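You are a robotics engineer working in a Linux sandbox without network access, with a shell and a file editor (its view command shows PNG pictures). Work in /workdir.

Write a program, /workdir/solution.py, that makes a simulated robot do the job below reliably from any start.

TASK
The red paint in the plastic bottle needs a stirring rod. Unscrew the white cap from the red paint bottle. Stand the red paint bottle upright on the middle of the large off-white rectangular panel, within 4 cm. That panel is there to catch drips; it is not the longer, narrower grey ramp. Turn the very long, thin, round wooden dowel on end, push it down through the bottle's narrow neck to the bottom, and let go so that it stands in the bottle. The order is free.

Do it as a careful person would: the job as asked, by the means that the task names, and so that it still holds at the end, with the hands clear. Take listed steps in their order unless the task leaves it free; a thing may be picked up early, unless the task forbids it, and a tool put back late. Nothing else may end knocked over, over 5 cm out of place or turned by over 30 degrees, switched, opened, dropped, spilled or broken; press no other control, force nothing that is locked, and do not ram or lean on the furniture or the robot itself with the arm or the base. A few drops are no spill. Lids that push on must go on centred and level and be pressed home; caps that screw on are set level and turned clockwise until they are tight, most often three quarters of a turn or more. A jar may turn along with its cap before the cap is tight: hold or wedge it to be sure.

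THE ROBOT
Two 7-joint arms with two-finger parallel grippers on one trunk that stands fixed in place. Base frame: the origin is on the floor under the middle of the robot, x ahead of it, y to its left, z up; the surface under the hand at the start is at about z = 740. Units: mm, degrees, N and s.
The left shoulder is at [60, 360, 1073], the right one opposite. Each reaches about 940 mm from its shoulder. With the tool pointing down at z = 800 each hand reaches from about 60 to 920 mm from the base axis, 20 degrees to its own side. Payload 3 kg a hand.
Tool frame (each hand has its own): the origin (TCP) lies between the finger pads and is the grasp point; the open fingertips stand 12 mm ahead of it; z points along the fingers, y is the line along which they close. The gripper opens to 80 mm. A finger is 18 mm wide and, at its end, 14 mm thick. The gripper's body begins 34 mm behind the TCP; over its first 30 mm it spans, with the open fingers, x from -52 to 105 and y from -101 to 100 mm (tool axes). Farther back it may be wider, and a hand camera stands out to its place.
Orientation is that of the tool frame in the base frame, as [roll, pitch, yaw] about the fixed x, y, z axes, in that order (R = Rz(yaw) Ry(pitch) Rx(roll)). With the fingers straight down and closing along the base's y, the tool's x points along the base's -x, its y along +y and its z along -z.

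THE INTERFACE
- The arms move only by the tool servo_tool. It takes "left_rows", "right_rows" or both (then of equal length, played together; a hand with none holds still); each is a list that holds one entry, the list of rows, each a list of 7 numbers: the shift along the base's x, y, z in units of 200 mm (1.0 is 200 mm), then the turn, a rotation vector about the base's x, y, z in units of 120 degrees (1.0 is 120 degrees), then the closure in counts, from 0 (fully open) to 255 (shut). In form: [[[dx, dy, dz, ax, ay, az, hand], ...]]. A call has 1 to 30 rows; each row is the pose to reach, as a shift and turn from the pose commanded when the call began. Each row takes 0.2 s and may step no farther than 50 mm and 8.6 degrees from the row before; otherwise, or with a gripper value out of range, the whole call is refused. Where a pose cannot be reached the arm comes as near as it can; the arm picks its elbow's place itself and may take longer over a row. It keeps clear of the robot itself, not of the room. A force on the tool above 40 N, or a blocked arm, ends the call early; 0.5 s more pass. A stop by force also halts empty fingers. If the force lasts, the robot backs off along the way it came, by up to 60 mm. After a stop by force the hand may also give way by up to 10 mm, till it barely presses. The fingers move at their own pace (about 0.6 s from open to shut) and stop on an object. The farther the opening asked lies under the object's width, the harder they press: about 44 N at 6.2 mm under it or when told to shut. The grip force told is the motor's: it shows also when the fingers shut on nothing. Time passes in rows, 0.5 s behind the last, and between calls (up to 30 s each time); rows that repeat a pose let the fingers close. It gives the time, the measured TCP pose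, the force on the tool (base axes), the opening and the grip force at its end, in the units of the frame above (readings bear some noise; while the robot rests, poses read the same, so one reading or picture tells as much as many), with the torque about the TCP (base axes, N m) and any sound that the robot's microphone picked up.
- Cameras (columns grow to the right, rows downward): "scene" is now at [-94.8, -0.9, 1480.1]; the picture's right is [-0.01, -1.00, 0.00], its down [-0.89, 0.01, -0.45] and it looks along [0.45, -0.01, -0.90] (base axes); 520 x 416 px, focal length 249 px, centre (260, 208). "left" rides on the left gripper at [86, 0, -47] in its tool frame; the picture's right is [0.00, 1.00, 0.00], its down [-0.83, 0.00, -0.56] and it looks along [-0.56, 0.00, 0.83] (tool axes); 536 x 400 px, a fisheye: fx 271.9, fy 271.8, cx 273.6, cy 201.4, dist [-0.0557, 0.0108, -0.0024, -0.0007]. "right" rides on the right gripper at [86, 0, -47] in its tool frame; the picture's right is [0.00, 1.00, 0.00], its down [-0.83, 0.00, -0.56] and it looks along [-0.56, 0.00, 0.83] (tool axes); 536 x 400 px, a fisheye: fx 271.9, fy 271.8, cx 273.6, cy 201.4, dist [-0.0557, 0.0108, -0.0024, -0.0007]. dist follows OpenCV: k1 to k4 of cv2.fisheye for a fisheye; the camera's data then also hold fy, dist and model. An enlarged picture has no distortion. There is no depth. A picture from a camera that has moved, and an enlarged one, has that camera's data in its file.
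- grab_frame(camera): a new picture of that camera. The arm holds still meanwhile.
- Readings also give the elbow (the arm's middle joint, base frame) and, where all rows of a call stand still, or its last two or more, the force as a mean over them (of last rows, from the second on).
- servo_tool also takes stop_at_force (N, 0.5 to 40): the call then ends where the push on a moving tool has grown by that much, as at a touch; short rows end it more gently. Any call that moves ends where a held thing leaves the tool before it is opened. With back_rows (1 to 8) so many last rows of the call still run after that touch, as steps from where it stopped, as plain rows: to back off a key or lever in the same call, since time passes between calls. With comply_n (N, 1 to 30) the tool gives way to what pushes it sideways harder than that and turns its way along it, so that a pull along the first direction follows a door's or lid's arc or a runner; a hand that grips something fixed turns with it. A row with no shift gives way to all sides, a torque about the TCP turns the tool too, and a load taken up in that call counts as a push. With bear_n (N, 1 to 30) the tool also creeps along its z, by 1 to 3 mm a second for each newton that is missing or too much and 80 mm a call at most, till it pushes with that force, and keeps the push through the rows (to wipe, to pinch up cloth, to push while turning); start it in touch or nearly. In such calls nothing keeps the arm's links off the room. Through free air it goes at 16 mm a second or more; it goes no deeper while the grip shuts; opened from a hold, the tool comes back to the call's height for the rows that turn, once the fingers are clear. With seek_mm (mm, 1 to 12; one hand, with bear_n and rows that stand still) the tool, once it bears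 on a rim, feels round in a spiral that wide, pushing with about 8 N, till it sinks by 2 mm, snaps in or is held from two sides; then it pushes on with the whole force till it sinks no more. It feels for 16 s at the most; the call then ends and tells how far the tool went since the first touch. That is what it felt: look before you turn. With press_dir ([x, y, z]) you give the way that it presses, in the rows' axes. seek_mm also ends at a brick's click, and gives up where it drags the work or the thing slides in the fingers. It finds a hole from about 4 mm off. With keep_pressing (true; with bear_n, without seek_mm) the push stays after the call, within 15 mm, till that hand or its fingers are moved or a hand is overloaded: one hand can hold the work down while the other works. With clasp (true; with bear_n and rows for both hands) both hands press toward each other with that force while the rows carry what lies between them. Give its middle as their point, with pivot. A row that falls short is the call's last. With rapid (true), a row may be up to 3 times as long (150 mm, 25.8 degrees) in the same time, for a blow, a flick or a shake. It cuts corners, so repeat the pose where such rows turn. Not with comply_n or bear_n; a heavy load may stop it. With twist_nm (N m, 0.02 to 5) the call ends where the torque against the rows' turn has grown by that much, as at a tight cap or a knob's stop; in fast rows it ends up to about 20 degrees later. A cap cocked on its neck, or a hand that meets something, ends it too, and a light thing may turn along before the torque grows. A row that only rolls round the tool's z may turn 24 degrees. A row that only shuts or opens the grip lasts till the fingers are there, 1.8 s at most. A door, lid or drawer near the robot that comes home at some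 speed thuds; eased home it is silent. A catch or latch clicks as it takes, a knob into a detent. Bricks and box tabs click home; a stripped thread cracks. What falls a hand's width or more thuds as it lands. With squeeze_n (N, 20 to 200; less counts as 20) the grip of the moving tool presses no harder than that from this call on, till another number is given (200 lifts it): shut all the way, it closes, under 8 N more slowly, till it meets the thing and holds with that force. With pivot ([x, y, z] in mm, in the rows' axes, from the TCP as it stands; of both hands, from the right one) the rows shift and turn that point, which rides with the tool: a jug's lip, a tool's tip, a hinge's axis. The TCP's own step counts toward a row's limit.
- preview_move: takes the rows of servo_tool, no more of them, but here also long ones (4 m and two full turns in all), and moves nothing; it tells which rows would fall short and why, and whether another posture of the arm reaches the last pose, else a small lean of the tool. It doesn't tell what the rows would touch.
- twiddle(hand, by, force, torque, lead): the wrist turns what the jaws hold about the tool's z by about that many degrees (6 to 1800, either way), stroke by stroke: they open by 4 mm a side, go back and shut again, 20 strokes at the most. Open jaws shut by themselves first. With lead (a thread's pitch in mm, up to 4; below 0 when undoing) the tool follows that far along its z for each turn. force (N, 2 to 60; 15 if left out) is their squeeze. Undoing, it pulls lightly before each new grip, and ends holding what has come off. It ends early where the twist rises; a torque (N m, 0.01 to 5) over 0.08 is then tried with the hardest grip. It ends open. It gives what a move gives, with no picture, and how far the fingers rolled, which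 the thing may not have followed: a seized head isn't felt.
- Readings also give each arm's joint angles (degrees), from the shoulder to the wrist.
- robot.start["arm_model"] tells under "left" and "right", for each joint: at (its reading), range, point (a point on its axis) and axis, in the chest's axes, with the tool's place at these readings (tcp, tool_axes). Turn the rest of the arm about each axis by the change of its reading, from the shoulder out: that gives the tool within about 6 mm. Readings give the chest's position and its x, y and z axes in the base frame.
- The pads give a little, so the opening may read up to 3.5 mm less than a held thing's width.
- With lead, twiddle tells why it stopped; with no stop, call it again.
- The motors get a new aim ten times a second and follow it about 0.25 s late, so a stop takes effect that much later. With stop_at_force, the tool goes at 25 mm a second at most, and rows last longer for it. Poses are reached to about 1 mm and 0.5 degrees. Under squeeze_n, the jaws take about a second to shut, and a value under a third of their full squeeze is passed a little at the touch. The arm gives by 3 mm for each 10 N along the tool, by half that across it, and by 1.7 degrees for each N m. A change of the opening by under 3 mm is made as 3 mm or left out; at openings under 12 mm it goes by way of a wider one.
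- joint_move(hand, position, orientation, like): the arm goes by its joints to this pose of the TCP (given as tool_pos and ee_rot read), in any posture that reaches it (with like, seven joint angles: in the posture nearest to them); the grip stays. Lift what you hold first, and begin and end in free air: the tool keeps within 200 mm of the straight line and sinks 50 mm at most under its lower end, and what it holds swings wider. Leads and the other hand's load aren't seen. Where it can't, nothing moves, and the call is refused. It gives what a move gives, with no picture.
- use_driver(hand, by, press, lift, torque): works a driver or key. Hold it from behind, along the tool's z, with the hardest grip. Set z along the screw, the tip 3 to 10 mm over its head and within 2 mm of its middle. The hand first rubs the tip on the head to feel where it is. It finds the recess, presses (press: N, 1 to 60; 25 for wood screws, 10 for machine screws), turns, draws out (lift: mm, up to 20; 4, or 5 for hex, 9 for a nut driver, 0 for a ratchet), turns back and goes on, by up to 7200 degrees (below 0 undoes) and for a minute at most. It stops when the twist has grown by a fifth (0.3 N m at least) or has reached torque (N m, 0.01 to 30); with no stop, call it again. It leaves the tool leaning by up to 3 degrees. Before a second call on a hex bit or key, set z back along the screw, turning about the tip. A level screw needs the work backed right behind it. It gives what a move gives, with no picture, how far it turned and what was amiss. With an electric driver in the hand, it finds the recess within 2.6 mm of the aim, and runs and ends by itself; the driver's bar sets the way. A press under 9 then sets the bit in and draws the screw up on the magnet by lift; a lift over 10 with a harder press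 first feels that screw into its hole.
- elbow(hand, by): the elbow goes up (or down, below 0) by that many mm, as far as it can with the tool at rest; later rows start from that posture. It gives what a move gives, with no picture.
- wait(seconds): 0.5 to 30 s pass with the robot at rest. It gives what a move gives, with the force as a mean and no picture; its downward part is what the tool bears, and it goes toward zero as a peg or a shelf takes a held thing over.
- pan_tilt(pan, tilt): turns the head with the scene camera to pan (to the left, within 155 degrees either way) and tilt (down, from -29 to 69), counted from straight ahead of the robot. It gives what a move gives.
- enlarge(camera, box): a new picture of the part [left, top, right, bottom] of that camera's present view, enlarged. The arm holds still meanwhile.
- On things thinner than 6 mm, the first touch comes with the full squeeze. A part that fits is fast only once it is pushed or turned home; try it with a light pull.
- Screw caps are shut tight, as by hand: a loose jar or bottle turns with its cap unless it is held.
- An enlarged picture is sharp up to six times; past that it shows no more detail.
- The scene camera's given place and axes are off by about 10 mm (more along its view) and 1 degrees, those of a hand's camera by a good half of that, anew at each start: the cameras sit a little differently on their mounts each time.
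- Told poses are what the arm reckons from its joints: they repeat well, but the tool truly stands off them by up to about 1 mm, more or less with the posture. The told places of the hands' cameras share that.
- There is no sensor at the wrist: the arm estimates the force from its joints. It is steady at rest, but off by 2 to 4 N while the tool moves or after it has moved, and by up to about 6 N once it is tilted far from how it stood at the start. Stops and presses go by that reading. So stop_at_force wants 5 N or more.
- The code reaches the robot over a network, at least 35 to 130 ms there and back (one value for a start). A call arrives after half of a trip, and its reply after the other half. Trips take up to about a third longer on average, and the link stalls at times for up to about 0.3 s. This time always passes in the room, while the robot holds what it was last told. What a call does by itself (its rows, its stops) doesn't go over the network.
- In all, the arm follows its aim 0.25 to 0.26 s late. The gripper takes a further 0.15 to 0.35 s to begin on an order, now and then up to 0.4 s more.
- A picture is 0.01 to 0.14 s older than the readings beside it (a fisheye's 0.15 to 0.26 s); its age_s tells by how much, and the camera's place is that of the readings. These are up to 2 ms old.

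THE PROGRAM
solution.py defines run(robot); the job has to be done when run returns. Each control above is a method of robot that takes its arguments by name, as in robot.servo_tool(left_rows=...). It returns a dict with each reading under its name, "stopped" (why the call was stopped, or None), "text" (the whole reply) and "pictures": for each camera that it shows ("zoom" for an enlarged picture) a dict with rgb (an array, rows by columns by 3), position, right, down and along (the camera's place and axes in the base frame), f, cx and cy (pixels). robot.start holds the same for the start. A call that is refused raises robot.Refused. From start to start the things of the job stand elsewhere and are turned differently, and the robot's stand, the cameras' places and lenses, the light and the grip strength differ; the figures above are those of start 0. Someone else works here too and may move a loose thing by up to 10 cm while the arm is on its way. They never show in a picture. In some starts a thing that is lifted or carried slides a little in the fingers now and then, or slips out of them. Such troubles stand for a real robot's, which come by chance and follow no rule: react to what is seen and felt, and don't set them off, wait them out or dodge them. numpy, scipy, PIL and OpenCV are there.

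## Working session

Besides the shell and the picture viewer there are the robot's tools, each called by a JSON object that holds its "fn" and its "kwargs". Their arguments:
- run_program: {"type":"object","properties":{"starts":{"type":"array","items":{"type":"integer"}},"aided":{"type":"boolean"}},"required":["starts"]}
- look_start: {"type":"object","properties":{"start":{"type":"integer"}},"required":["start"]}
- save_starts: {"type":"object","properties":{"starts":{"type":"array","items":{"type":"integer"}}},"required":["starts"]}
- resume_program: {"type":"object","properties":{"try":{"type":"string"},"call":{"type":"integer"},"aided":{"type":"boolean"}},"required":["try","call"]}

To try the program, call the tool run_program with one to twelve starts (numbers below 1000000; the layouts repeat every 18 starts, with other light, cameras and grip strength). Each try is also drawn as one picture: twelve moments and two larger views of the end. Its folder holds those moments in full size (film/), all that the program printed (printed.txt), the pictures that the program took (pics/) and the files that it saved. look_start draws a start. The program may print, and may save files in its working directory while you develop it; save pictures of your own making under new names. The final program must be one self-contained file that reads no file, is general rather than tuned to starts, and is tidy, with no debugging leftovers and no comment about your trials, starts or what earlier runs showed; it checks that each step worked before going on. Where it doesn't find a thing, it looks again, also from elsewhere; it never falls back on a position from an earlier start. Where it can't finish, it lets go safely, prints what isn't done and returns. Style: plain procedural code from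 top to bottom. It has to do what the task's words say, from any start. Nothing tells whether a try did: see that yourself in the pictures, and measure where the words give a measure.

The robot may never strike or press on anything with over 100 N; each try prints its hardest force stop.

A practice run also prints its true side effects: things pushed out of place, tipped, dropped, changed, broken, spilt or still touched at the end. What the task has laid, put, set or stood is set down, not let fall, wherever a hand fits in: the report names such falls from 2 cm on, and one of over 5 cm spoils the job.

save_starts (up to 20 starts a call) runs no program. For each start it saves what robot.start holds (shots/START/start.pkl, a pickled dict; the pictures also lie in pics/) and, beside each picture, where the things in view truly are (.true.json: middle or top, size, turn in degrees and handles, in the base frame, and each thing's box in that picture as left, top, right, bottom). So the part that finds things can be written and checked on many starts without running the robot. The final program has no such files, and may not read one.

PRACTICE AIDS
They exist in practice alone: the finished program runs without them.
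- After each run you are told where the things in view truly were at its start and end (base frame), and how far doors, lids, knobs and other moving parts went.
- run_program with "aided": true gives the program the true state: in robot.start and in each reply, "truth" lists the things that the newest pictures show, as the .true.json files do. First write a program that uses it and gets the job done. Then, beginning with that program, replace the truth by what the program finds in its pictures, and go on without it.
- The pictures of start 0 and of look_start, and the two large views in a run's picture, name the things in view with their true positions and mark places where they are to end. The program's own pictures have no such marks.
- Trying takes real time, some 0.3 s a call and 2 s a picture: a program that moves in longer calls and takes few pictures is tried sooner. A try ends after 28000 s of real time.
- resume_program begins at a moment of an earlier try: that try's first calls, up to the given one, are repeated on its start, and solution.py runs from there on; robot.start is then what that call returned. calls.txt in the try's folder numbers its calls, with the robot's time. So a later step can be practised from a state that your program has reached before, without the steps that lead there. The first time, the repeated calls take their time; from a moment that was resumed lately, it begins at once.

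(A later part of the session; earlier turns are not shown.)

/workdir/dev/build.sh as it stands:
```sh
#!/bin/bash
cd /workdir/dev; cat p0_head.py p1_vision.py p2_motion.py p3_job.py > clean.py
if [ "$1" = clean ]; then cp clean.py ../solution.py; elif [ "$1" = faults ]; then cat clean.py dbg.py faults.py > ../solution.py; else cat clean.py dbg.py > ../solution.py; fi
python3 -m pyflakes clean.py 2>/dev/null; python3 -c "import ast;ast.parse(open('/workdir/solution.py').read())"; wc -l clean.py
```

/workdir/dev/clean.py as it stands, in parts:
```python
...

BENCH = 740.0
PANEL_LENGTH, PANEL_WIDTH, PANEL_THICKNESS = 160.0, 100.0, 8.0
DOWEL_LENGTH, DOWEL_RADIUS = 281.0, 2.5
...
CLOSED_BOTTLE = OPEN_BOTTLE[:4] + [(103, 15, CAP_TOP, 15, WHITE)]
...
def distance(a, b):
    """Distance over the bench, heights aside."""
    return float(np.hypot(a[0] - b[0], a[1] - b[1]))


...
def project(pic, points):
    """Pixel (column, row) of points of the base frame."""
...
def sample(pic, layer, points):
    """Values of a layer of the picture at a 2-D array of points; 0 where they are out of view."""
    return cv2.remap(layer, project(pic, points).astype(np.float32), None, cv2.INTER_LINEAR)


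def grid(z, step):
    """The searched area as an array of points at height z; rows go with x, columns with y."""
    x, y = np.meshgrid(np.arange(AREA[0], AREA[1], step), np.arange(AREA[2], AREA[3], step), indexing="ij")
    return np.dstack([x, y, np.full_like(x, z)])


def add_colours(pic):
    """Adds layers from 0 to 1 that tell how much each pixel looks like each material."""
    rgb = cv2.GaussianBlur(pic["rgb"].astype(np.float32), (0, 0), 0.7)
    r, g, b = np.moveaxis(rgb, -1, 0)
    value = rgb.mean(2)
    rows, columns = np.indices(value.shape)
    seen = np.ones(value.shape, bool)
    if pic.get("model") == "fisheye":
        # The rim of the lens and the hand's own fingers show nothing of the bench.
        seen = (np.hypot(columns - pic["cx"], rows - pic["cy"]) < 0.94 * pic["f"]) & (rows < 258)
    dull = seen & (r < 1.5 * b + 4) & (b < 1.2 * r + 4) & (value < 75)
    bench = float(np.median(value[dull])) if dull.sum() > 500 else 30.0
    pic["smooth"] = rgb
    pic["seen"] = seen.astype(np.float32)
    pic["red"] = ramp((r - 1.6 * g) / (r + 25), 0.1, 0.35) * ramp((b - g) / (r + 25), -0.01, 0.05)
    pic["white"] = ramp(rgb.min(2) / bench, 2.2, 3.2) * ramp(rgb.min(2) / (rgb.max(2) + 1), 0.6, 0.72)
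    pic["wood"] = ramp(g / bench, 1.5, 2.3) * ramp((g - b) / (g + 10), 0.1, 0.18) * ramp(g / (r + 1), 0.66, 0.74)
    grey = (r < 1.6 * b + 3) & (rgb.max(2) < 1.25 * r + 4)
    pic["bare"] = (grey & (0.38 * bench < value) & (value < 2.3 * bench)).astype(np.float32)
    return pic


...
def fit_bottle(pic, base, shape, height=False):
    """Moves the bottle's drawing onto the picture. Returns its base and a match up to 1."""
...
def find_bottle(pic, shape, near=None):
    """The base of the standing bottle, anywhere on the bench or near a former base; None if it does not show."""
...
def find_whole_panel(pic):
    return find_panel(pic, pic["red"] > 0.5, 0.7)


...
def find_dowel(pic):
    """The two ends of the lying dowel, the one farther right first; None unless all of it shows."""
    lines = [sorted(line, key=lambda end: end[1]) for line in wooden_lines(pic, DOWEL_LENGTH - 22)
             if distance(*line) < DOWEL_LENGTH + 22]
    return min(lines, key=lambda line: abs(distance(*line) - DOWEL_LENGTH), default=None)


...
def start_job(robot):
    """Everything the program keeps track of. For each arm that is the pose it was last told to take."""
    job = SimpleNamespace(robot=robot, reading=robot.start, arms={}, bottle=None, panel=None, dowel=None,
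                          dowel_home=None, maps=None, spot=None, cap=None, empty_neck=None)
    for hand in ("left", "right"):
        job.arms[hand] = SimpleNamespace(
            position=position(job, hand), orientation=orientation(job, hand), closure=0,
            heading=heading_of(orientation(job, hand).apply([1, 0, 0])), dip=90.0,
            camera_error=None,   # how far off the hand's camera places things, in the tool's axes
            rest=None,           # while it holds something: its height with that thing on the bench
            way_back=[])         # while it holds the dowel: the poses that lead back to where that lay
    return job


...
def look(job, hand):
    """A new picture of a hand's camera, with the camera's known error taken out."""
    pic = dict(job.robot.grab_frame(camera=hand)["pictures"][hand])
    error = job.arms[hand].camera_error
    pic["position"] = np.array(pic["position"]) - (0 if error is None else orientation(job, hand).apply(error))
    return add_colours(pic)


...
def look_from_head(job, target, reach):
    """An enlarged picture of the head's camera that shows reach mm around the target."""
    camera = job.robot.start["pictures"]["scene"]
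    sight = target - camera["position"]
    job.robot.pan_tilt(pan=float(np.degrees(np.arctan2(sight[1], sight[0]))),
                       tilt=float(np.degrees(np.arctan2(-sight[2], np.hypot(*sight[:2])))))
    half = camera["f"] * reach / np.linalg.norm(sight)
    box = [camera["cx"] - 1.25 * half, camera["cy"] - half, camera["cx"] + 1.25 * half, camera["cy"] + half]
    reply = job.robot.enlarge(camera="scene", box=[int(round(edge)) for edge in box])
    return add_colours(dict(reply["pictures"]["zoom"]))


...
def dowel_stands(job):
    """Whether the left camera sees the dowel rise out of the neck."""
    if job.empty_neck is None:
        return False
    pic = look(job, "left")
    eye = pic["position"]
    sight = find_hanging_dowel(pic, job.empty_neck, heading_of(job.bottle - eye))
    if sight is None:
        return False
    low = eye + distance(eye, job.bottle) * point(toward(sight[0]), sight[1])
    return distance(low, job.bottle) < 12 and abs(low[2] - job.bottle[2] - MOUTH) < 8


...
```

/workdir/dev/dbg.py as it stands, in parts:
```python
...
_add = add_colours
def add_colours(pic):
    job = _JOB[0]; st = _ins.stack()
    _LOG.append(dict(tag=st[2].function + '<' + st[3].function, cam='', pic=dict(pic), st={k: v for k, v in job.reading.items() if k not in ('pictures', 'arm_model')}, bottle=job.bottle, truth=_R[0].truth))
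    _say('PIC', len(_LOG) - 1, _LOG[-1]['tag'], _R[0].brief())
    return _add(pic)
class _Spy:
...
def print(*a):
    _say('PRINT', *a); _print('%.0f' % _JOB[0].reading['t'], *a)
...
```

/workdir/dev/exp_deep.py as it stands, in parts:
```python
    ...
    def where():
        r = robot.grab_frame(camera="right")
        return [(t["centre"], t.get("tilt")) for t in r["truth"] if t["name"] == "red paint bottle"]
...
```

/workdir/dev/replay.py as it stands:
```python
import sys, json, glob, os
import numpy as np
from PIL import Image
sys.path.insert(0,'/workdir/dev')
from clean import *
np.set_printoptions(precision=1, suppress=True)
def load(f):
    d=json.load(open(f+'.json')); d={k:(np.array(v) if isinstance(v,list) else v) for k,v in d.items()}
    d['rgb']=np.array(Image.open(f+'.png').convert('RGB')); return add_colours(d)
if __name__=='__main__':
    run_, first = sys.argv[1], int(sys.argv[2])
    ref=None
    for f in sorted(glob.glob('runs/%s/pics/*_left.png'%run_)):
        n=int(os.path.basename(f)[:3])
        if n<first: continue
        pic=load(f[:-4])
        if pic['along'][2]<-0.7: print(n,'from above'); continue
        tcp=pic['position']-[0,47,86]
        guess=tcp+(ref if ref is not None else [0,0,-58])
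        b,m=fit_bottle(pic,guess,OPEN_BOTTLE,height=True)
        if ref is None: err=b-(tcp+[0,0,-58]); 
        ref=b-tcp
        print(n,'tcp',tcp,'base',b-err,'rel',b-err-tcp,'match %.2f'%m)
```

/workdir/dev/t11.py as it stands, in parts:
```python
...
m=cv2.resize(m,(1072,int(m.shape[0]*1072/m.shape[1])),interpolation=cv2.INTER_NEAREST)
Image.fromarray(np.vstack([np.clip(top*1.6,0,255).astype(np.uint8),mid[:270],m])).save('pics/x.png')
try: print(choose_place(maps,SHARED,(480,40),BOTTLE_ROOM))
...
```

```bash
cd /workdir; python3 -c "
import json;print(json.load(open('shots/505/pics/000_right.true.json')))" | cut -c1-900; cat > dev/t12.py <<'EOF'
import sys, glob, os, pickle
sys.path.insert(0,'/workdir/dev')
from replay import *
rows=[]
for d in sorted(glob.glob('shots/*'),key=lambda d:int(d.split('/')[1])):
    st=pickle.load(open(d+'/start.pkl','rb'))
    T={}
    for c in ('scene','left','right'):
        t=json.load(open(d+'/pics/000_%s.true.json'%c))
        t=t if isinstance(t,list) else t.get('things',t)
        for x in t: T[x['name']]=x
    rec={'s':int(d.split('/')[1]),'T':T}
    for c in ('scene','left','right'):
        pic=st['pictures'][c]
        rgb=cv2.GaussianBlur(pic['rgb'].astype(np.float32),(0,0),0.7)
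        dx=T['wooden dowel']['centre'][0]-450
        x,y=np.mgrid[360+dx:600+dx:4,-300:600:4]
        uv=project(pic,np.dstack([x,y,np.full_like(x,740)]).astype(float))
        ok=(uv[...,0]>5)&(uv[...,0]<rgb.shape[1]-5)&(uv[...,1]>5)&(uv[...,1]<250)
        if c!='scene': ok&=np.hypot(uv[...,0]-pic['cx'],uv[...,1]-pic['cy'])<0.9*pic['f']
        v=cv2.remap(rgb,uv.astype(np.float32),None,cv2.INTER_LINEAR)[ok]
        rec[c]=np.median(v,0) if len(v)>50 else np.full(3,np.nan)
    rows.append(rec)
pickle.dump(rows,open('dev/shots.pkl','wb'))
np.set_printoptions(precision=2)
for c in ('scene','left','right'):
    A=np.array([r[c] for r in rows]); ok=~np.isnan(A[:,0]); A=A[ok]; S=np.array([r['s'] for r in rows])[ok]
    q=[0,2,10,50,90,98,100]
    print(c,len(A),'g',np.percentile(A[:,1],q),'r/g',np.percentile(A[:,0]/A[:,1],q),'b/g',np.percentile(A[:,2]/A[:,1],q),'r/b',np.percentile(A[:,0]/A[:,2],q))
    o=np.argsort(A[:,0]/A[:,2]); print('  cool',S[o[:5]],'warm',S[o[-6:]]); o=np.argsort(A[:,1]); print('  dark',S[o[:5]],'bright',S[o[-5:]])
    o=np.argsort(A[:,1]**2/A[:,0]/A[:,2]); print('  magenta',S[o[:5]],'green',S[o[-5:]])
EOF
python3 dev/t12.py
```

```text
{'time_s': 0.0, 'things': [{'name': 'red paint bottle', 'centre': [334.0, -14.0, 806.0], 'size': [64.0, 64.0, 133.0], 'yaw': 152.0, 'tilt': 0, 'foot_top_z': [740.0, 873.0], 'box': [313, -28, 377, 24]}, {'name': 'spare floor panel', 'centre': [465.0, 433.0, 744.0], 'size': [160.0, 100.0, 8.0], 'yaw': -65.0, 'tilt': 0, 'foot_top_z': [740.0, 748.0], 'box': [470, 62, 534, 148]}, {'name': 'wooden dowel', 'centre': [400.0, -222.0, 742.0], 'size': [5.0, 5.0, 281.0], 'yaw': -30.0, 'tilt': 90, 'foot_top_z': [740.0, 745.0], 'box': [125, -6, 284, 87]}, {'name': 'lid', 'centre': [334.0, -14.0, 862.0], 'size': [30.0, 30.0, 28.0],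 'yaw': 152.0, 'tilt': 0, 'foot_top_z': [848.0, 876.0], 'box': [339, -24, 375, 6]}, {'name': 'model skip', 'centre': [630.0, 5.0, 763.0], 'size': [108.0, 86.0, 46.0], 'yaw': 0.0, 'tilt': 0, 'foot_top_z': [740.0, 786.0], 'box': [314, 135, 367, 194]}, {'name': 'paint brush', 'c
scene 178 g [21.01 21.9  24.6  27.52 32.56 37.19 38.89] r/g [0.83 0.99 1.03 1.08 1.14 1.18 1.27] b/g [0.81 0.84 0.86 0.9  0.96 0.99 1.07] r/b [0.78 1.01 1.09 1.2  1.31 1.38 1.55]
  cool [10102 10145 10050 10141 10146] warm [10066 10028 10055 10011 10087    12]
  dark [10061 10075 10113 10110 10049] bright [10094 10114 10125 10083 10085]
  magenta [10147 10141    12 10078 10150] green [10060 10005 10088    16 10102]
left 178 g [17.56 23.25 25.42 31.26 38.75 42.83 55.12] r/g [0.97 1.   1.04 1.08 1.14 1.2  1.3 ] b/g [0.82 0.84 0.87 0.91 0.97 1.   1.04] r/b [0.93 1.02 1.08 1.19 1.3  1.39 1.59]
  cool [10080 10122     6    10 10095] warm [10104 10139 10066 10010    15 10042]
  dark [10077 10009 10115     6 10033] bright [10058 10011 10029    11 10075]
  magenta [10030 10098 10146    14 10042] green [10137 10062 10040 10099 10077]
right 178 g [18.54 20.02 24.68 28.72 33.44 39.6  45.17] r/g [0.98 1.   1.04 1.09 1.15 1.19 1.23] b/g [0.63 0.83 0.86 0.91 0.96 0.98 1.  ] r/b [1.01 1.02 1.09 1.2  1.32 1.42 1.95]
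  cool [10080 10000 10015 10023 10139] warm [10152 10151 10133 10100 10028   505]
  dark [10087 10101 10117 10005 10040] bright [10002 10024 10107 10082 10073]
  magenta [10094 10068 10002 10070 10092] green [10125     1 10017 10137   505]
```

```bash
cd /workdir; cat > dev/t13.py <<'EOF'
import sys, glob, os, pickle
sys.path.insert(0,'/workdir/dev')
from replay import *
rows=pickle.load(open('dev/shots.pkl','rb'))
np.set_printoptions(precision=2,linewidth=200)
def patch(pic,rgb,pts):
    uv=project(pic,pts).astype(np.float32).reshape(1,-1,2)
    ok=(uv[0,:,0]>3)&(uv[0,:,0]<rgb.shape[1]-3)&(uv[0,:,1]>3)&(uv[0,:,1]<250)
    return cv2.remap(rgb,uv,None,cv2.INTER_LINEAR)[0][ok]
for r in rows:
    st=pickle.load(open('shots/%d/start.pkl'%r['s'],'rb'))
    for c in ('scene','left','right'):
        pic=st['pictures'][c]; rgb=cv2.GaussianBlur(pic['rgb'].astype(np.float32),(0,0),0.7)
        p=r['T'].get('spare floor panel'); x,y=np.mgrid[-25:26:5,-25:26:5]
        v=patch(pic,rgb,np.dstack([x+p['centre'][0],y+p['centre'][1],0*x+748]).astype(float))
        r[c+'_panel']=np.median(v,0) if len(v)>30 else np.full(3,np.nan)
pickle.dump(rows,open('dev/shots.pkl','wb'))
import matplotlib; matplotlib.use('Agg'); import matplotlib.pyplot as plt
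fig,ax=plt.subplots(1,3,figsize=(15,5))
for c in ('scene','left','right'):
    B=np.array([r[c] for r in rows]); P=np.array([r[c+'_panel'] for r in rows])
    ax[0].plot(B[:,0]/B[:,1],P[:,0]/P[:,1],'.',label=c); ax[1].plot(B[:,2]/B[:,1],P[:,2]/P[:,1],'.'); ax[2].plot(B[:,1],P[:,1],'.')
ax[0].legend(); ax[0].set_title('r/g bench vs panel'); ax[1].set_title('b/g'); ax[2].set_title('g'); plt.tight_layout(); plt.savefig('pics/x.png',dpi=75)
ims=[]
for s,c in [(505,'right'),(10042,'left'),(10080,'left'),(10077,'left'),(10075,'left'),(10087,'right'),(10102,'scene'),(12,'scene'),(10073,'right')]:
    im=pickle.load(open('shots/%d/start.pkl'%s,'rb'))['pictures'][c]['rgb']; im=cv2.resize(im,(402,300),interpolation=cv2.INTER_AREA).copy()
    cv2.putText(im,'%d %s'%(s,c),(5,290),0,0.6,(0,255,0),2); ims.append(im)
Image.fromarray(np.vstack([np.hstack(ims[i:i+3]) for i in (0,3,6)])).save('pics/y.png')
EOF
python3 dev/t13.py
```

```text
Traceback (most recent call last):
  File "/workdir/dev/t13.py", line 18, in <module>
    import matplotlib; matplotlib.use('Agg'); import matplotlib.pyplot as plt
    ^^^^^^^^^^^^^^^^^
ModuleNotFoundError: No module named 'matplotlib'
```

View /workdir/pics/x.png

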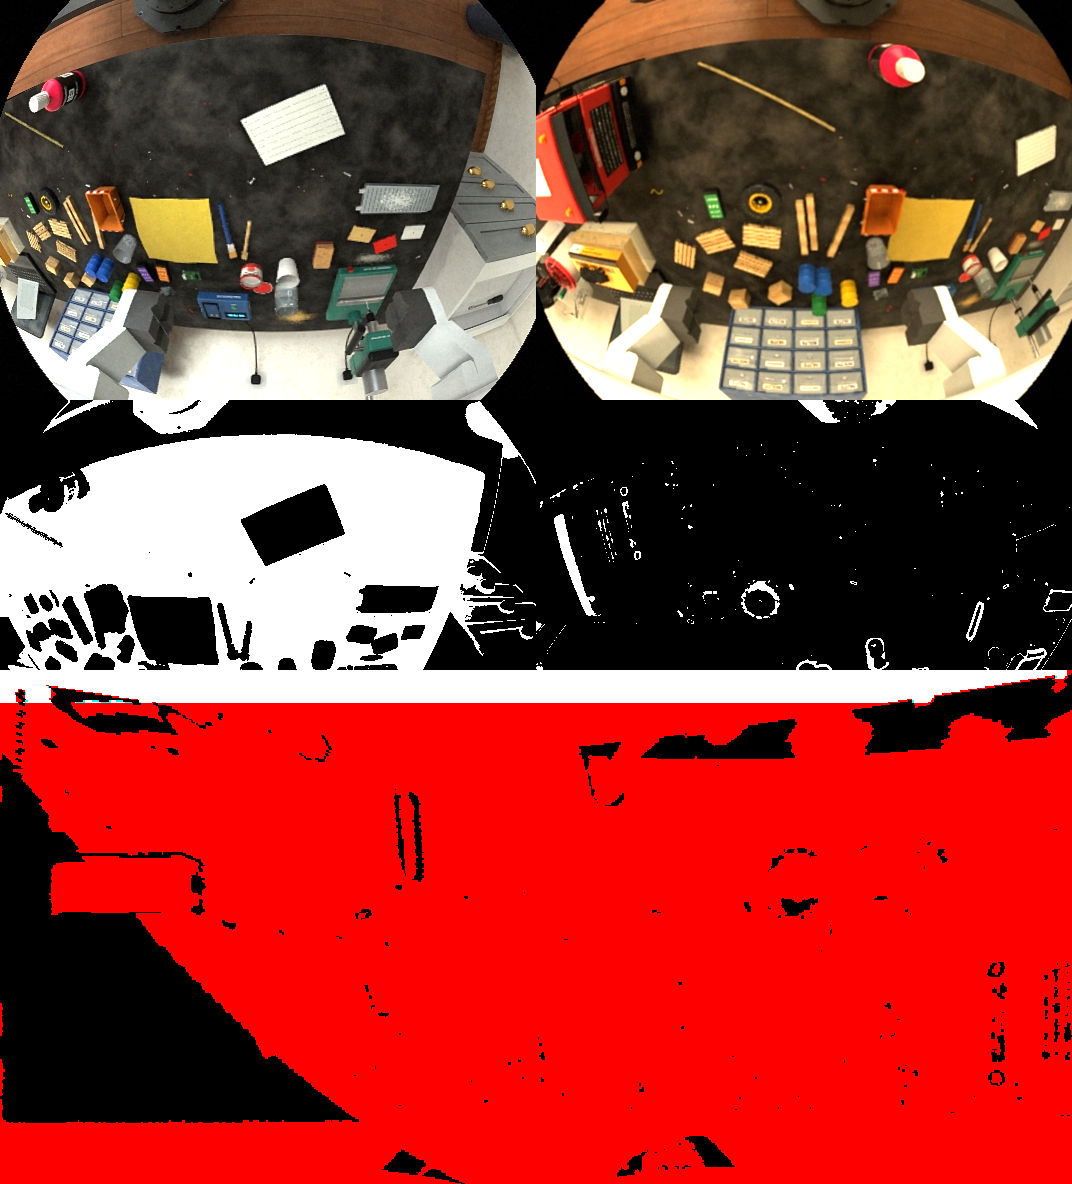

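View /workdir/pics/y.png

```text
The path /workdir/pics/y.png does not exist. Please provide a valid path.
```

```bash
cd /workdir; python3 - <<'EOF'
import re
s=open('dev/t13.py').read()
a=s.index('import matplotlib'); b=s.index('ims=[]')
s=s[:a]+'''
for c in ('scene','left','right'):
    B=np.array([r[c] for r in rows]); P=np.array([r[c+'_panel'] for r in rows]); S=np.array([r['s'] for r in rows]); ok=~np.isnan(P[:,0]); B,P,S=B[ok],P[ok],S[ok]
    q=[0,2,10,50,90,98,100]
    rel=(P/P[:,1:2])/(B/B[:,1:2])
    print(c,len(S),'panel g',np.percentile(P[:,1],q),'panel/bench',np.percentile(P[:,1]/B[:,1],q))
    print('   panel r/g',np.percentile(P[:,0]/P[:,1],q),'b/g',np.percentile(P[:,2]/P[:,1],q))
    print('   balanced r/g',np.percentile(rel[:,0],q),'b/g',np.percentile(rel[:,2],q))
    for i in np.argsort(-abs(np.log(B[:,0]/B[:,2]/1.2)))[:4]: print('     ',S[i],B[i],P[i],rel[i])
'''+s[b:]
open('dev/t13.py','w').write(s)
EOF
python3 dev/t13.py
```

```text
scene 159 panel g [ 26.62 126.2  133.93 151.2  173.2  186.44 203.84] panel/bench [0.99 4.77 4.96 5.35 5.85 6.27 6.39]
   panel r/g [0.91 0.96 0.98 1.02 1.06 1.1  1.24] b/g [0.81 0.88 0.89 0.93 0.97 0.99 1.03]
   balanced r/g [0.9  0.92 0.93 0.94 0.95 0.97 1.  ] b/g [0.99 1.   1.01 1.03 1.04 1.05 1.06]
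      10145 [25.7  27.52 28.61] [138.32 151.35 156.63] [0.98 1.   1.  ]
      12 [33.67 26.46 21.74] [154.06 134.32 114.25] [0.9  1.   1.04]
      10087 [33.16 26.84 21.73] [33.03 26.62 21.5 ] [1. 1. 1.]
      10141 [30.15 29.46 30.35] [144.1  148.01 151.73] [0.95 1.   1.  ]
left 172 panel g [105.57 127.86 146.54 165.81 191.83 220.2  237.63] panel/bench [4.31 4.49 4.79 5.27 5.96 6.2  6.46]
   panel r/g [0.94 0.96 0.99 1.02 1.06 1.09 1.17] b/g [0.87 0.88 0.89 0.92 0.98 1.   1.04]
   balanced r/g [0.9  0.92 0.93 0.94 0.96 0.96 0.98] b/g [0.99 0.99 1.   1.02 1.04 1.05 1.07]
      10042 [39.4  30.35 24.81] [186.83 159.69 139.21] [0.9  1.   1.07]
      10080 [28.19 29.03 30.21] [148.71 159.03 164.82] [0.96 1.   1.  ]
      10122 [29.16 29.7  29.53] [147.61 153.61 150.42] [0.98 1.   0.99]
      15 [31.31 25.46 21.71] [159.93 142.28 126.55] [0.91 1.   1.04]
right 150 panel g [  0.22   0.62 126.37 160.52 184.12 201.18 230.52] panel/bench [0.01 0.02 4.88 5.6  6.18 6.46 6.56]
   panel r/g [0.7  0.93 0.98 1.02 1.07 1.11 1.12] b/g [0.61 0.78 0.88 0.93 0.97 0.99 1.33]
   balanced r/g [0.69 0.88 0.92 0.94 0.96 0.96 0.98] b/g [0.61 0.86 1.   1.02 1.04 1.13 1.45]
      505 [32.81 26.62 16.85] [162.83 144.89 106.37] [0.91 1.   1.16]
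      10028 [28.96 23.75 19.59] [165.82 150.59 131.26] [0.9  1.   1.06]
      10100 [35.18 28.85 24.59] [175.96 157.84 139.53] [0.91 1.   1.04]
      10080 [34.18 34.   33.89] [0.52 0.75 0.46] [0.69 1.   0.61]
```

View /workdir/pics/y.png

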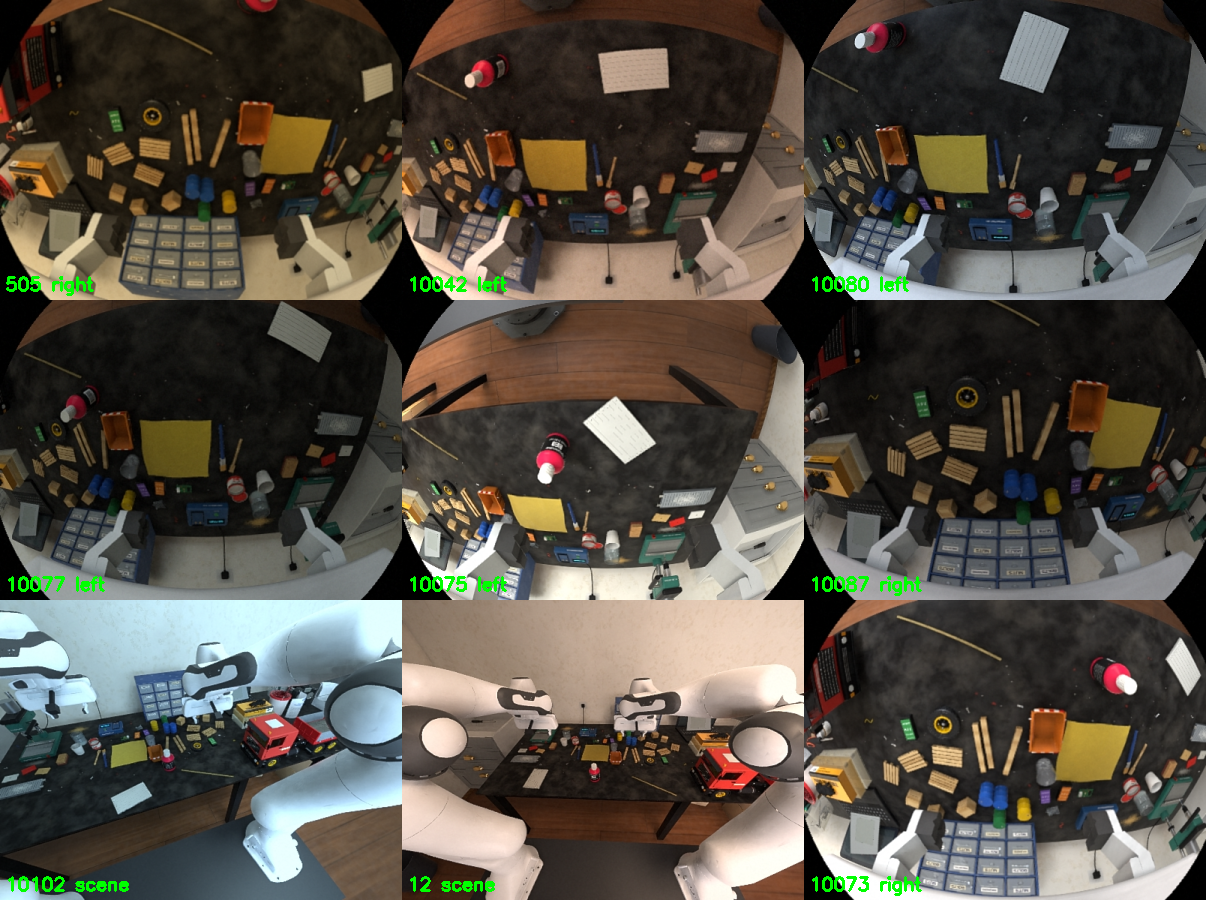

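```bash
cd /workdir; cat > dev/t14.py <<'EOF'
import sys, glob, os, pickle
sys.path.insert(0,'/workdir/dev')
from replay import *
np.set_printoptions(precision=2,linewidth=200)
def lin(v): v=np.asarray(v)/255; return np.where(v<0.04045,v/12.92,((v+0.055)/1.055)**2.4)
rows=pickle.load(open('dev/shots.pkl','rb'))
q=[0,2,10,50,90,98,100]
for c in ('scene','left','right'):
    B=lin([r[c] for r in rows]); P=np.array([r[c+'_panel'] for r in rows]); ok=P[:,1]>90; B,P=B[ok],lin(P[ok])
    rel=(P/P[:,1:2])/(B/B[:,1:2]); print(c,'linear balanced r/g',np.percentile(rel[:,0],q),'b/g',np.percentile(rel[:,2],q),'ratio',np.percentile(P[:,1]/B[:,1],q))
for d in ['runs/032_start500','runs/032_start507','runs/030_start405']:
  for c in ('left','right','zoom'):
    out=[]
    for f in sorted(glob.glob(d+'/pics/*_%s.png'%c)):
        pic=load(f[:-4]); rgb=pic['smooth']; r,g,b=np.moveaxis(rgb,-1,0); v=rgb.mean(2)
        m=np.median(rgb[(pic['seen']>0)&(pic['bare']>0)],0)
        out.append('%d:%.2f/%.2f'%(m[1],m[0]/m[1],m[2]/m[1]))
    print(d[5:],c,' '.join(out))
EOF
python3 dev/t14.py
```

```text
scene linear balanced r/g [0.88 0.89 0.9  0.92 0.93 0.94 0.95] b/g [0.94 0.95 0.97 1.   1.02 1.04 1.04] ratio [20.34 21.26 23.1  26.73 31.7  32.97 34.76]
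left linear balanced r/g [0.88 0.89 0.9  0.92 0.93 0.94 0.95] b/g [0.94 0.95 0.96 0.99 1.01 1.02 1.04] ratio [19.81 21.1  23.15 27.1  33.4  34.99 37.59]
right linear balanced r/g [0.88 0.89 0.9  0.92 0.93 0.94 0.95] b/g [0.95 0.95 0.97 0.99 1.01 1.02 1.03] ratio [ 7.59 19.93 24.45 29.39 35.16 37.59 38.23]
032_start500 left 34:1.04/0.92 28:1.04/0.91 38:1.03/0.92 42:1.04/0.92 30:1.04/0.92 29:1.04/0.91 32:1.04/0.92 36:1.04/0.92 32:1.05/0.91 33:1.05/0.91 35:1.05/0.91 33:1.05/0.91 32:1.06/0.92 32:1.06/0.93 40:1.05/0.93 41:1.04/0.93 40:1.04/0.93 44:1.03/0.94 43:1.03/0.94 46:1.03/0.94 41:1.03/0.94 42:1.03/0.94 45:1.03/0.94 42:1.02/0.94 45:1.02/0.94 46:1.03/0.94 31:1.04/0.91
032_start500 right 26:1.05/0.96 29:1.05/0.96 24:1.05/0.96 24:1.05/0.96 27:1.04/0.96 25:1.05/0.96 20:1.05/0.96 27:1.05/0.97 24:1.04/0.96 25:1.04/0.96 27:1.04/0.96 25:1.05/0.96 24:1.04/0.96 24:1.04/0.96 28:1.05/0.96 25:1.04/0.96 26:1.03/0.98 24:1.03/0.98
032_start500 zoom 18:1.07/0.90
032_start507 left 33:1.01/0.95 31:1.01/0.95 40:1.03/0.93 47:1.03/0.93 41:1.04/0.92 40:1.04/0.92 40:1.03/0.93 44:1.04/0.92 40:1.04/0.93 44:1.04/0.92 46:1.04/0.92 42:1.04/0.94 39:1.05/0.94 40:1.05/0.94 43:1.04/0.94 39:1.04/0.94 38:1.03/0.95 43:1.03/0.95 44:1.03/0.95 44:1.03/0.94 40:1.02/0.94 33:1.01/0.95
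032_start507 right 30:1.04/0.95 25:1.03/0.95 28:1.04/0.94 29:1.04/0.94 27:1.04/0.94 28:1.04/0.95 25:1.05/0.94 27:1.05/0.94 28:1.03/0.95 28:1.03/0.95 31:1.03/0.95 33:1.03/0.95 32:1.03/0.95 28:1.03/0.94 30:1.02/0.96 29:1.04/0.95 23:1.05/0.94 20:1.05/0.94
032_start507 zoom 20:0.95/0.97
030_start405 left 25:1.10/0.89 28:1.09/0.90 47:1.09/0.91 43:1.09/0.91 40:1.09/0.91 41:1.09/0.91 39:1.09/0.91 43:1.09/0.91 44:1.09/0.91 41:1.09/0.91 45:1.09/0.91 43:1.09/0.91 47:1.09/0.90 43:1.09/0.90 36:1.10/0.91 30:1.11/0.91 34:1.10/0.91 38:1.10/0.91 39:1.09/0.91 37:1.09/0.91 40:1.08/0.91 42:1.08/0.92 41:1.08/0.92 38:1.08/0.92 41:1.08/0.92 42:1.08/0.92 41:1.08/0.92 46:1.08/0.92 43:1.09/0.92 28:1.09/0.89
030_start405 right 29:1.07/0.96 29:1.08/0.95 27:1.07/0.96 22:1.06/0.96 29:1.06/0.97 25:1.06/0.97 26:1.06/0.97 23:1.06/0.97 29:1.06/0.97 28:1.06/0.98 25:1.07/0.97 25:1.06/0.97 28:1.06/0.97 29:1.06/0.97 25:1.06/0.97 25:1.06/0.97 30:1.07/0.96 26:1.07/0.96 29:1.06/0.98 28:1.06/0.98 33:1.07/0.96 30:1.07/0.96 27:1.06/0.98 28:1.05/0.98
030_start405 zoom 29:1.05/0.88
```

```bash
cd /workdir; python3 - <<'EOF'
p='dev/p1_vision.py'; s=open(p).read()
a=s.index('def add_colours(pic):'); b=s.index('    dull = seen &')
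s=s[:a]+'''def useful_pixels(pic):
    """All of a picture but a hand camera's rim and the hand's own fingers."""
    rows, columns = np.indices(pic["rgb"].shape[:2])
    if pic.get("model") != "fisheye":
        return np.ones(rows.shape, bool)
    return (np.hypot(columns - pic["cx"], rows - pic["cy"]) < 0.94 * pic["f"]) & (rows < 258)


def colour_table(pic):
    """A look-up table that takes out a camera's colour cast and brightness, judged by the dark bench."""
    points = grid(BENCH, 5.0)
    x, y = points[..., 0], points[..., 1]
    shown = sample(pic, useful_pixels(pic).astype(np.float32), points) > 0.99
    colours = sample(pic, pic["rgb"], points)[shown & (abs(x - 520) < 100) & (abs(y - 150) < 450)]
    value = colours.mean(1)
    bench = colours[value < 2.2 * np.percentile(value, 15)].mean(0)
    levels = np.arange(256)
    light = np.where(levels < 11, levels / 3295, ((levels + 14) / 269) ** 2.4)
    gains = np.interp(BENCH_COLOUR, levels, light) / np.interp(bench, levels, light)
    return np.interp(np.outer(light, gains), light, levels).astype(np.float32)[None]


def add_colours(pic, table):
    """Adds layers from 0 to 1 that tell how much each pixel looks like each material."""
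    rgb = cv2.GaussianBlur(cv2.LUT(pic["rgb"], table), (0, 0), 0.7)
    r, g, b = np.moveaxis(rgb, -1, 0)
    value, seen = rgb.mean(2), useful_pixels(pic)
'''+s[b:]
open(p,'w').write(s)
p='dev/p0_head.py'; s=open(p).read()
s=s.replace('BENCH = 740.0\n','BENCH, BENCH_COLOUR = 740.0, (32.0, 29.5, 27.0)\n')
open(p,'w').write(s)
p='dev/p2_motion.py'; s=open(p).read()
s=s.replace('''dowel_home=None, maps=None, spot=None, cap=None, empty_neck=None)
''','''dowel_home=None, maps=None, spot=None, cap=None, empty_neck=None,
                          tables={camera: colour_table(pic) for camera, pic in robot.start["pictures"].items()})
''')
s=s.replace("    return add_colours(pic)\n","    return add_colours(pic, job.tables[hand])\n")
s=s.replace('add_colours(dict(reply["pictures"]["zoom"]))','add_colours(dict(reply["pictures"]["zoom"]), job.tables["scene"])')
open(p,'w').write(s)
p='dev/dbg.py'; s=open(p).read()
s=s.replace('def add_colours(pic):','def add_colours(pic, table):').replace('return _add(pic)','return _add(pic, table)')
open(p,'w').write(s)
p='dev/replay.py'; s=open(p).read()
s=s.replace('''def load(f):
    d=json''','''_T={}
def load(f, plain=False):
    cam=f.split('_')[-1].replace('zoom','scene'); f0=os.path.dirname(f)+'/000_'+cam
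    if f0 not in _T: _T[f0]=colour_table(raw(f0))
    return add_colours(raw(f), np.repeat(np.arange(256,dtype=np.float32)[None,:,None],3,2) if plain else _T[f0])
def raw(f):
    d=json''').replace("return add_colours(d)","return d")
open(p,'w').write(s)
EOF
cd dev; cat p0_head.py p1_vision.py p2_motion.py p3_job.py > clean.py; cd ..
cat > dev/t15.py <<'EOF'
import sys, glob, os, pickle
sys.path.insert(0,'/workdir/dev')
from replay import *
from multiprocessing import Pool
cv2.setNumThreads(1)
np.set_printoptions(precision=2,linewidth=200)
rows=pickle.load(open('dev/shots.pkl','rb'))
def vis(pic,pts):
    return (sample(pic,pic['seen'],np.array(pts,float)[None])>0.99).all()
def one(r):
    out=[]
    T=r['T']; b=np.array(T['red paint bottle']['centre']); d=np.array(T['wooden dowel']['centre']); p=T.get('spare floor panel')
    for c in ('scene','left','right'):
      for plain in (True,False):
        pic=load('shots/%d/pics/000_%s'%(r['s'],c),plain); o=dict(s=r['s'],c=c,plain=plain)
        o['bench']=np.median(pic['smooth'][(pic['bare']>0)&(pic['seen']>0)],0)
        if c!='scene':
            ring=[b+[40*np.cos(a),40*np.sin(a),z] for a in np.arange(0,6.3,.5) for z in (-66,40,70)]
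            f=find_bottle(pic,CLOSED_BOTTLE)
            if vis(pic,ring): o['bottle']=999 if f is None else distance(f,b); o['match']=0 if f is None else fit_bottle(pic,f,CLOSED_BOTTLE)[1]
            elif f is not None and distance(f,b)>40: o['false']=('bottle',f)
            f=find_whole_panel(pic); pc=np.array(p['centre'])
            if vis(pic,[pc+[100*np.cos(a),100*np.sin(a),0] for a in np.arange(0,6.3,.5)]) and distance(pc,b)>170 and distance(pc,pic['position'])<450: o['panel']=999 if f is None else distance(f[0],pc)
            elif f is not None and distance(f[0],pc)>40: o['false']=('panel',f)
            f=find_dowel(pic)
            if c=='right' and vis(pic,[d+s*150*np.array([.5,.866,0]) for s in (-1,1)]): o['dowel']=999 if f is None else distance(np.mean(f,0),d)
            elif f is not None and distance(np.mean(f,0),d)>50: o['false']=('dowel',f)
            x,y=np.mgrid[d[0]-30:d[0]+120:4,-300:600:4]; P=np.dstack([x,y,0*x+740.]); k=sample(pic,pic['seen'],P)>.99
            o['bare']=sample(pic,pic['bare'],P)[k].mean()
        out.append(o)
    return out
with Pool(os.cpu_count()) as pool: R=sum(pool.map(one,rows),[])
pickle.dump(R,open('dev/t15.pkl','wb'))
for plain in (True,False):
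    print('PLAIN' if plain else 'BALANCED')
    for c in ('scene','left','right'):
        A=np.array([o['bench'] for o in R if o['plain']==plain and o['c']==c]); q=[0,2,50,98,100]
        print(' ',c,'g',np.nanpercentile(A[:,1],q),'r/g',np.nanpercentile(A[:,0]/A[:,1],q),'b/g',np.nanpercentile(A[:,2]/A[:,1],q))
    for k in ('bottle','panel','dowel'):
        A=[o for o in R if o['plain']==plain and k in o]; v=np.array([o[k] for o in A])
        print(' ',k,len(A),np.percentile(v[v<999],[50,90,100]),'missed',[(o['s'],o['c']) for o in A if o[k]>35])
    for k in ('match','bare'):
        A=sorted([o for o in R if o['plain']==plain and k in o],key=lambda o:o[k]); print(' ',k,np.median([o[k] for o in A]).round(2),[(o['s'],o['c'],round(float(o[k]),2)) for o in A[:7]])
    print('  false',[(o['s'],o['c'],o['false']) for o in R if o['plain']==plain and 'false' in o])
EOF
nproc; time python3 dev/t15.py
```

```text
2
PLAIN
  scene g [31.34 31.9  42.   50.33 52.67] r/g [0.84 0.97 1.03 1.11 1.17] b/g [0.88 0.89 0.96 1.04 1.08]
  left g [15.86 21.59 28.66 39.14 48.98] r/g [0.96 0.99 1.07 1.19 1.29] b/g [0.81 0.83 0.9  0.99 1.03]
  right g [17.59 20.56 28.68 39.37 42.93] r/g [0.97 1.   1.08 1.18 1.21] b/g [0.74 0.82 0.9  0.97 0.99]
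  bottle 237 [ 7.08 13.68 22.37] missed [(10042, 'left')]
  panel 111 [ 7.07 13.   18.03] missed []
  dowel 103 [ 6.5  12.98 19.07] missed []
  match 0.81 [(10042, 'left', 0.0), (10151, 'left', 0.59), (10107, 'left', 0.61), (10059, 'left', 0.64), (10104, 'left', 0.64), (10033, 'left', 0.68), (10077, 'left', 0.68)]
  bare 0.86 [(505, 'right', 0.0), (10042, 'left', 0.7), (10056, 'left', 0.75), (2, 'left', 0.75), (10010, 'left', 0.75), (10064, 'left', 0.76), (10100, 'left', 0.76)]
  false []
BALANCED
  scene g [33.56 35.77 44.16 51.4  52.64] r/g [1.   1.01 1.03 1.07 1.07] b/g [0.92 0.93 0.98 1.   1.01]
  left g [24.55 25.72 28.21 29.89 30.6 ] r/g [1.04 1.05 1.07 1.08 1.09] b/g [0.9  0.9  0.91 0.93 0.93]
  right g [27.22 27.53 29.54 31.24 31.92] r/g [1.04 1.06 1.07 1.09 1.09] b/g [0.9  0.91 0.92 0.93 0.93]
  bottle 237 [ 7.31 13.63 22.42] missed []
  panel 111 [ 7.28 13.   18.03] missed []
  dowel 103 [ 6.49 12.86 19.07] missed []
  match 0.83 [(10107, 'left', 0.63), (10059, 'left', 0.64), (10151, 'left', 0.64), (10091, 'left', 0.69), (10077, 'left', 0.69), (6, 'left', 0.7), (10023, 'left', 0.7)]
  bare 0.87 [(10056, 'left', 0.74), (2, 'left', 0.76), (10010, 'left', 0.76), (10064, 'left', 0.76), (10114, 'left', 0.76), (12, 'left', 0.77), (10100, 'left', 0.77)]
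  false []
real	4m16.042s
user	7m59.448s
sys	0m8.905s
```

```bash
cd /workdir; cat > dev/t16.py <<'EOF'
import sys, glob, os, pickle
sys.path.insert(0,'/workdir/dev')
from replay import *
np.set_printoptions(precision=2,linewidth=200)
rows=pickle.load(open('dev/shots.pkl','rb')); R=[]
for r in rows:
    for c in ('scene','left','right'):
        pic=raw('shots/%d/pics/000_%s'%(r['s'],c)); t=colour_table(pic); rgb=cv2.LUT(pic['rgb'],t); g=rgb.mean(2)
        points = grid(BENCH, 5.0); x, y = points[..., 0], points[..., 1]
        shown = (sample(pic, useful_pixels(pic).astype(np.float32), points) > 0.99)& (abs(x - 520) < 100) & (abs(y - 150) < 450)
        v=sample(pic,g,points)[shown]; share=(v<60).mean()
        sm=cv2.GaussianBlur(g,(0,0),2); dark=useful_pixels(pic)&(cv2.dilate(sm,np.ones((9,9)))<50)&(sm>18)
        noise=np.std((rgb-cv2.GaussianBlur(rgb,(0,0),2))[dark])
        def grad(s): a=cv2.GaussianBlur(g,(0,0),s); return np.hypot(cv2.Sobel(a,-1,1,0),cv2.Sobel(a,-1,0,1))
        u=useful_pixels(pic); sharp=np.percentile(grad(0.4)[u],99.5)/np.percentile(grad(2.0)[u],99.5)
        p=r[c+'_panel']; pb=np.array([np.interp(p[i],np.arange(256),t[0,:,i]) for i in range(3)])
        R.append(dict(s=r['s'],c=c,n=shown.sum(),share=share,noise=noise,sharp=sharp,pg=pb[1],pr=pb[0]/pb[1],pbl=pb[2]/pb[1],cam=pic['position'],f=pic['f']))
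for c in ('scene','left','right'):
    A=[o for o in R if o['c']==c]; print(c)
    for k,sg in (('n',1),('share',1),('noise',-1),('sharp',1),('f',1),('f',-1)):
        B=sorted(A,key=lambda o:sg*o[k]); print('  ',k,'median %.2f'%np.median([o[k] for o in A]),[(o['s'],round(float(o[k]),2)) for o in B[:6]])
    B=[o for o in A if o['pg']>90]
    print('   panel',[np.percentile([o[k] for o in B],[0,50,100]) for k in ('pg','pr','pbl')])
    P=np.array([o['cam'] for o in A]); print('   cam',P.min(0),P.max(0))
EOF
python3 dev/t16.py
```

```text
scene
   n median 6981.00 [(0, 6981.0), (1, 6981.0), (2, 6981.0), (3, 6981.0), (4, 6981.0), (5, 6981.0)]
   share median 0.88 [(10024, 0.84), (10100, 0.84), (10033, 0.84), (10114, 0.84), (10015, 0.84), (10083, 0.84)]
   noise median 5.31 [(10028, 7.79), (10039, 7.77), (10029, 7.7), (10123, 7.67), (10036, 7.67), (10135, 7.65)]
   sharp median 2.60 [(10026, 2.17), (10058, 2.21), (10106, 2.24), (10092, 2.25), (10122, 2.26), (10145, 2.26)]
   f median 224.85 [(10141, 193.9), (10068, 194.1), (10150, 194.4), (10156, 195.6), (4, 195.7), (10071, 196.0)]
   f median 224.85 [(10144, 270.0), (10004, 269.6), (10057, 269.6), (10023, 268.8), (10062, 268.2), (10108, 267.9)]
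   panel [array([142.42, 160.43, 181.23]), array([1.  , 1.02, 1.03]), array([0.92, 0.94, 0.96])]
   cam [ -97.7  -33.2 1478.9] [ -63.5   31.1 1518.3]
left
   n median 6577.50 [(4, 3760.0), (10088, 4555.0), (10158, 4830.0), (10041, 4860.0), (10012, 4912.0), (10013, 5078.0)]
   share median 0.89 [(10056, 0.83), (10073, 0.83), (12, 0.84), (11, 0.84), (10114, 0.84), (10093, 0.84)]
   noise median 2.26 [(10020, 3.49), (10147, 3.4), (10000, 3.36), (10050, 3.35), (10088, 3.34), (10139, 3.3)]
   sharp median 1.98 [(10103, 1.62), (10089, 1.62), (10054, 1.63), (14, 1.66), (10087, 1.66), (10031, 1.66)]
   f median 271.90 [(0, 271.9), (1, 271.9), (2, 271.9), (3, 271.9), (4, 271.9), (5, 271.9)]
   f median 271.90 [(0, 271.9), (1, 271.9), (2, 271.9), (3, 271.9), (4, 271.9), (5, 271.9)]
   panel [array([138.33, 162.93, 187.97]), array([0.99, 1.02, 1.03]), array([0.92, 0.94, 0.96])]
   cam [ 227.7   99.8 1130.5] [ 586.9  547.6 1239.5]
right
   n median 5311.00 [(10134, 2275.0), (10135, 2341.0), (10087, 2532.0), (10002, 2587.0), (10080, 2647.0), (10122, 2803.0)]
   share median 0.92 [(10054, 0.83), (10118, 0.84), (10057, 0.84), (10021, 0.84), (10090, 0.85), (10, 0.85)]
   noise median 2.80 [(10120, 4.57), (10124, 4.41), (10040, 4.24), (10066, 4.23), (10156, 3.87), (10010, 3.87)]
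   sharp median 2.24 [(10030, 1.67), (5, 1.73), (10155, 1.75), (10108, 1.77), (15, 1.78), (10082, 1.79)]
   f median 271.90 [(0, 271.9), (1, 271.9), (2, 271.9), (3, 271.9), (4, 271.9), (5, 271.9)]
   f median 271.90 [(0, 271.9), (1, 271.9), (2, 271.9), (3, 271.9), (4, 271.9), (5, 271.9)]
   panel [array([120.19, 166.69, 187.26]), array([1.  , 1.02, 1.03]), array([0.92, 0.94, 0.96])]
   cam [ 246.8 -400.1 1133. ] [ 601.4   78.6 1240. ]
```

```bash
cd /workdir; dev/build.sh
```

```text
1052 clean.py
```

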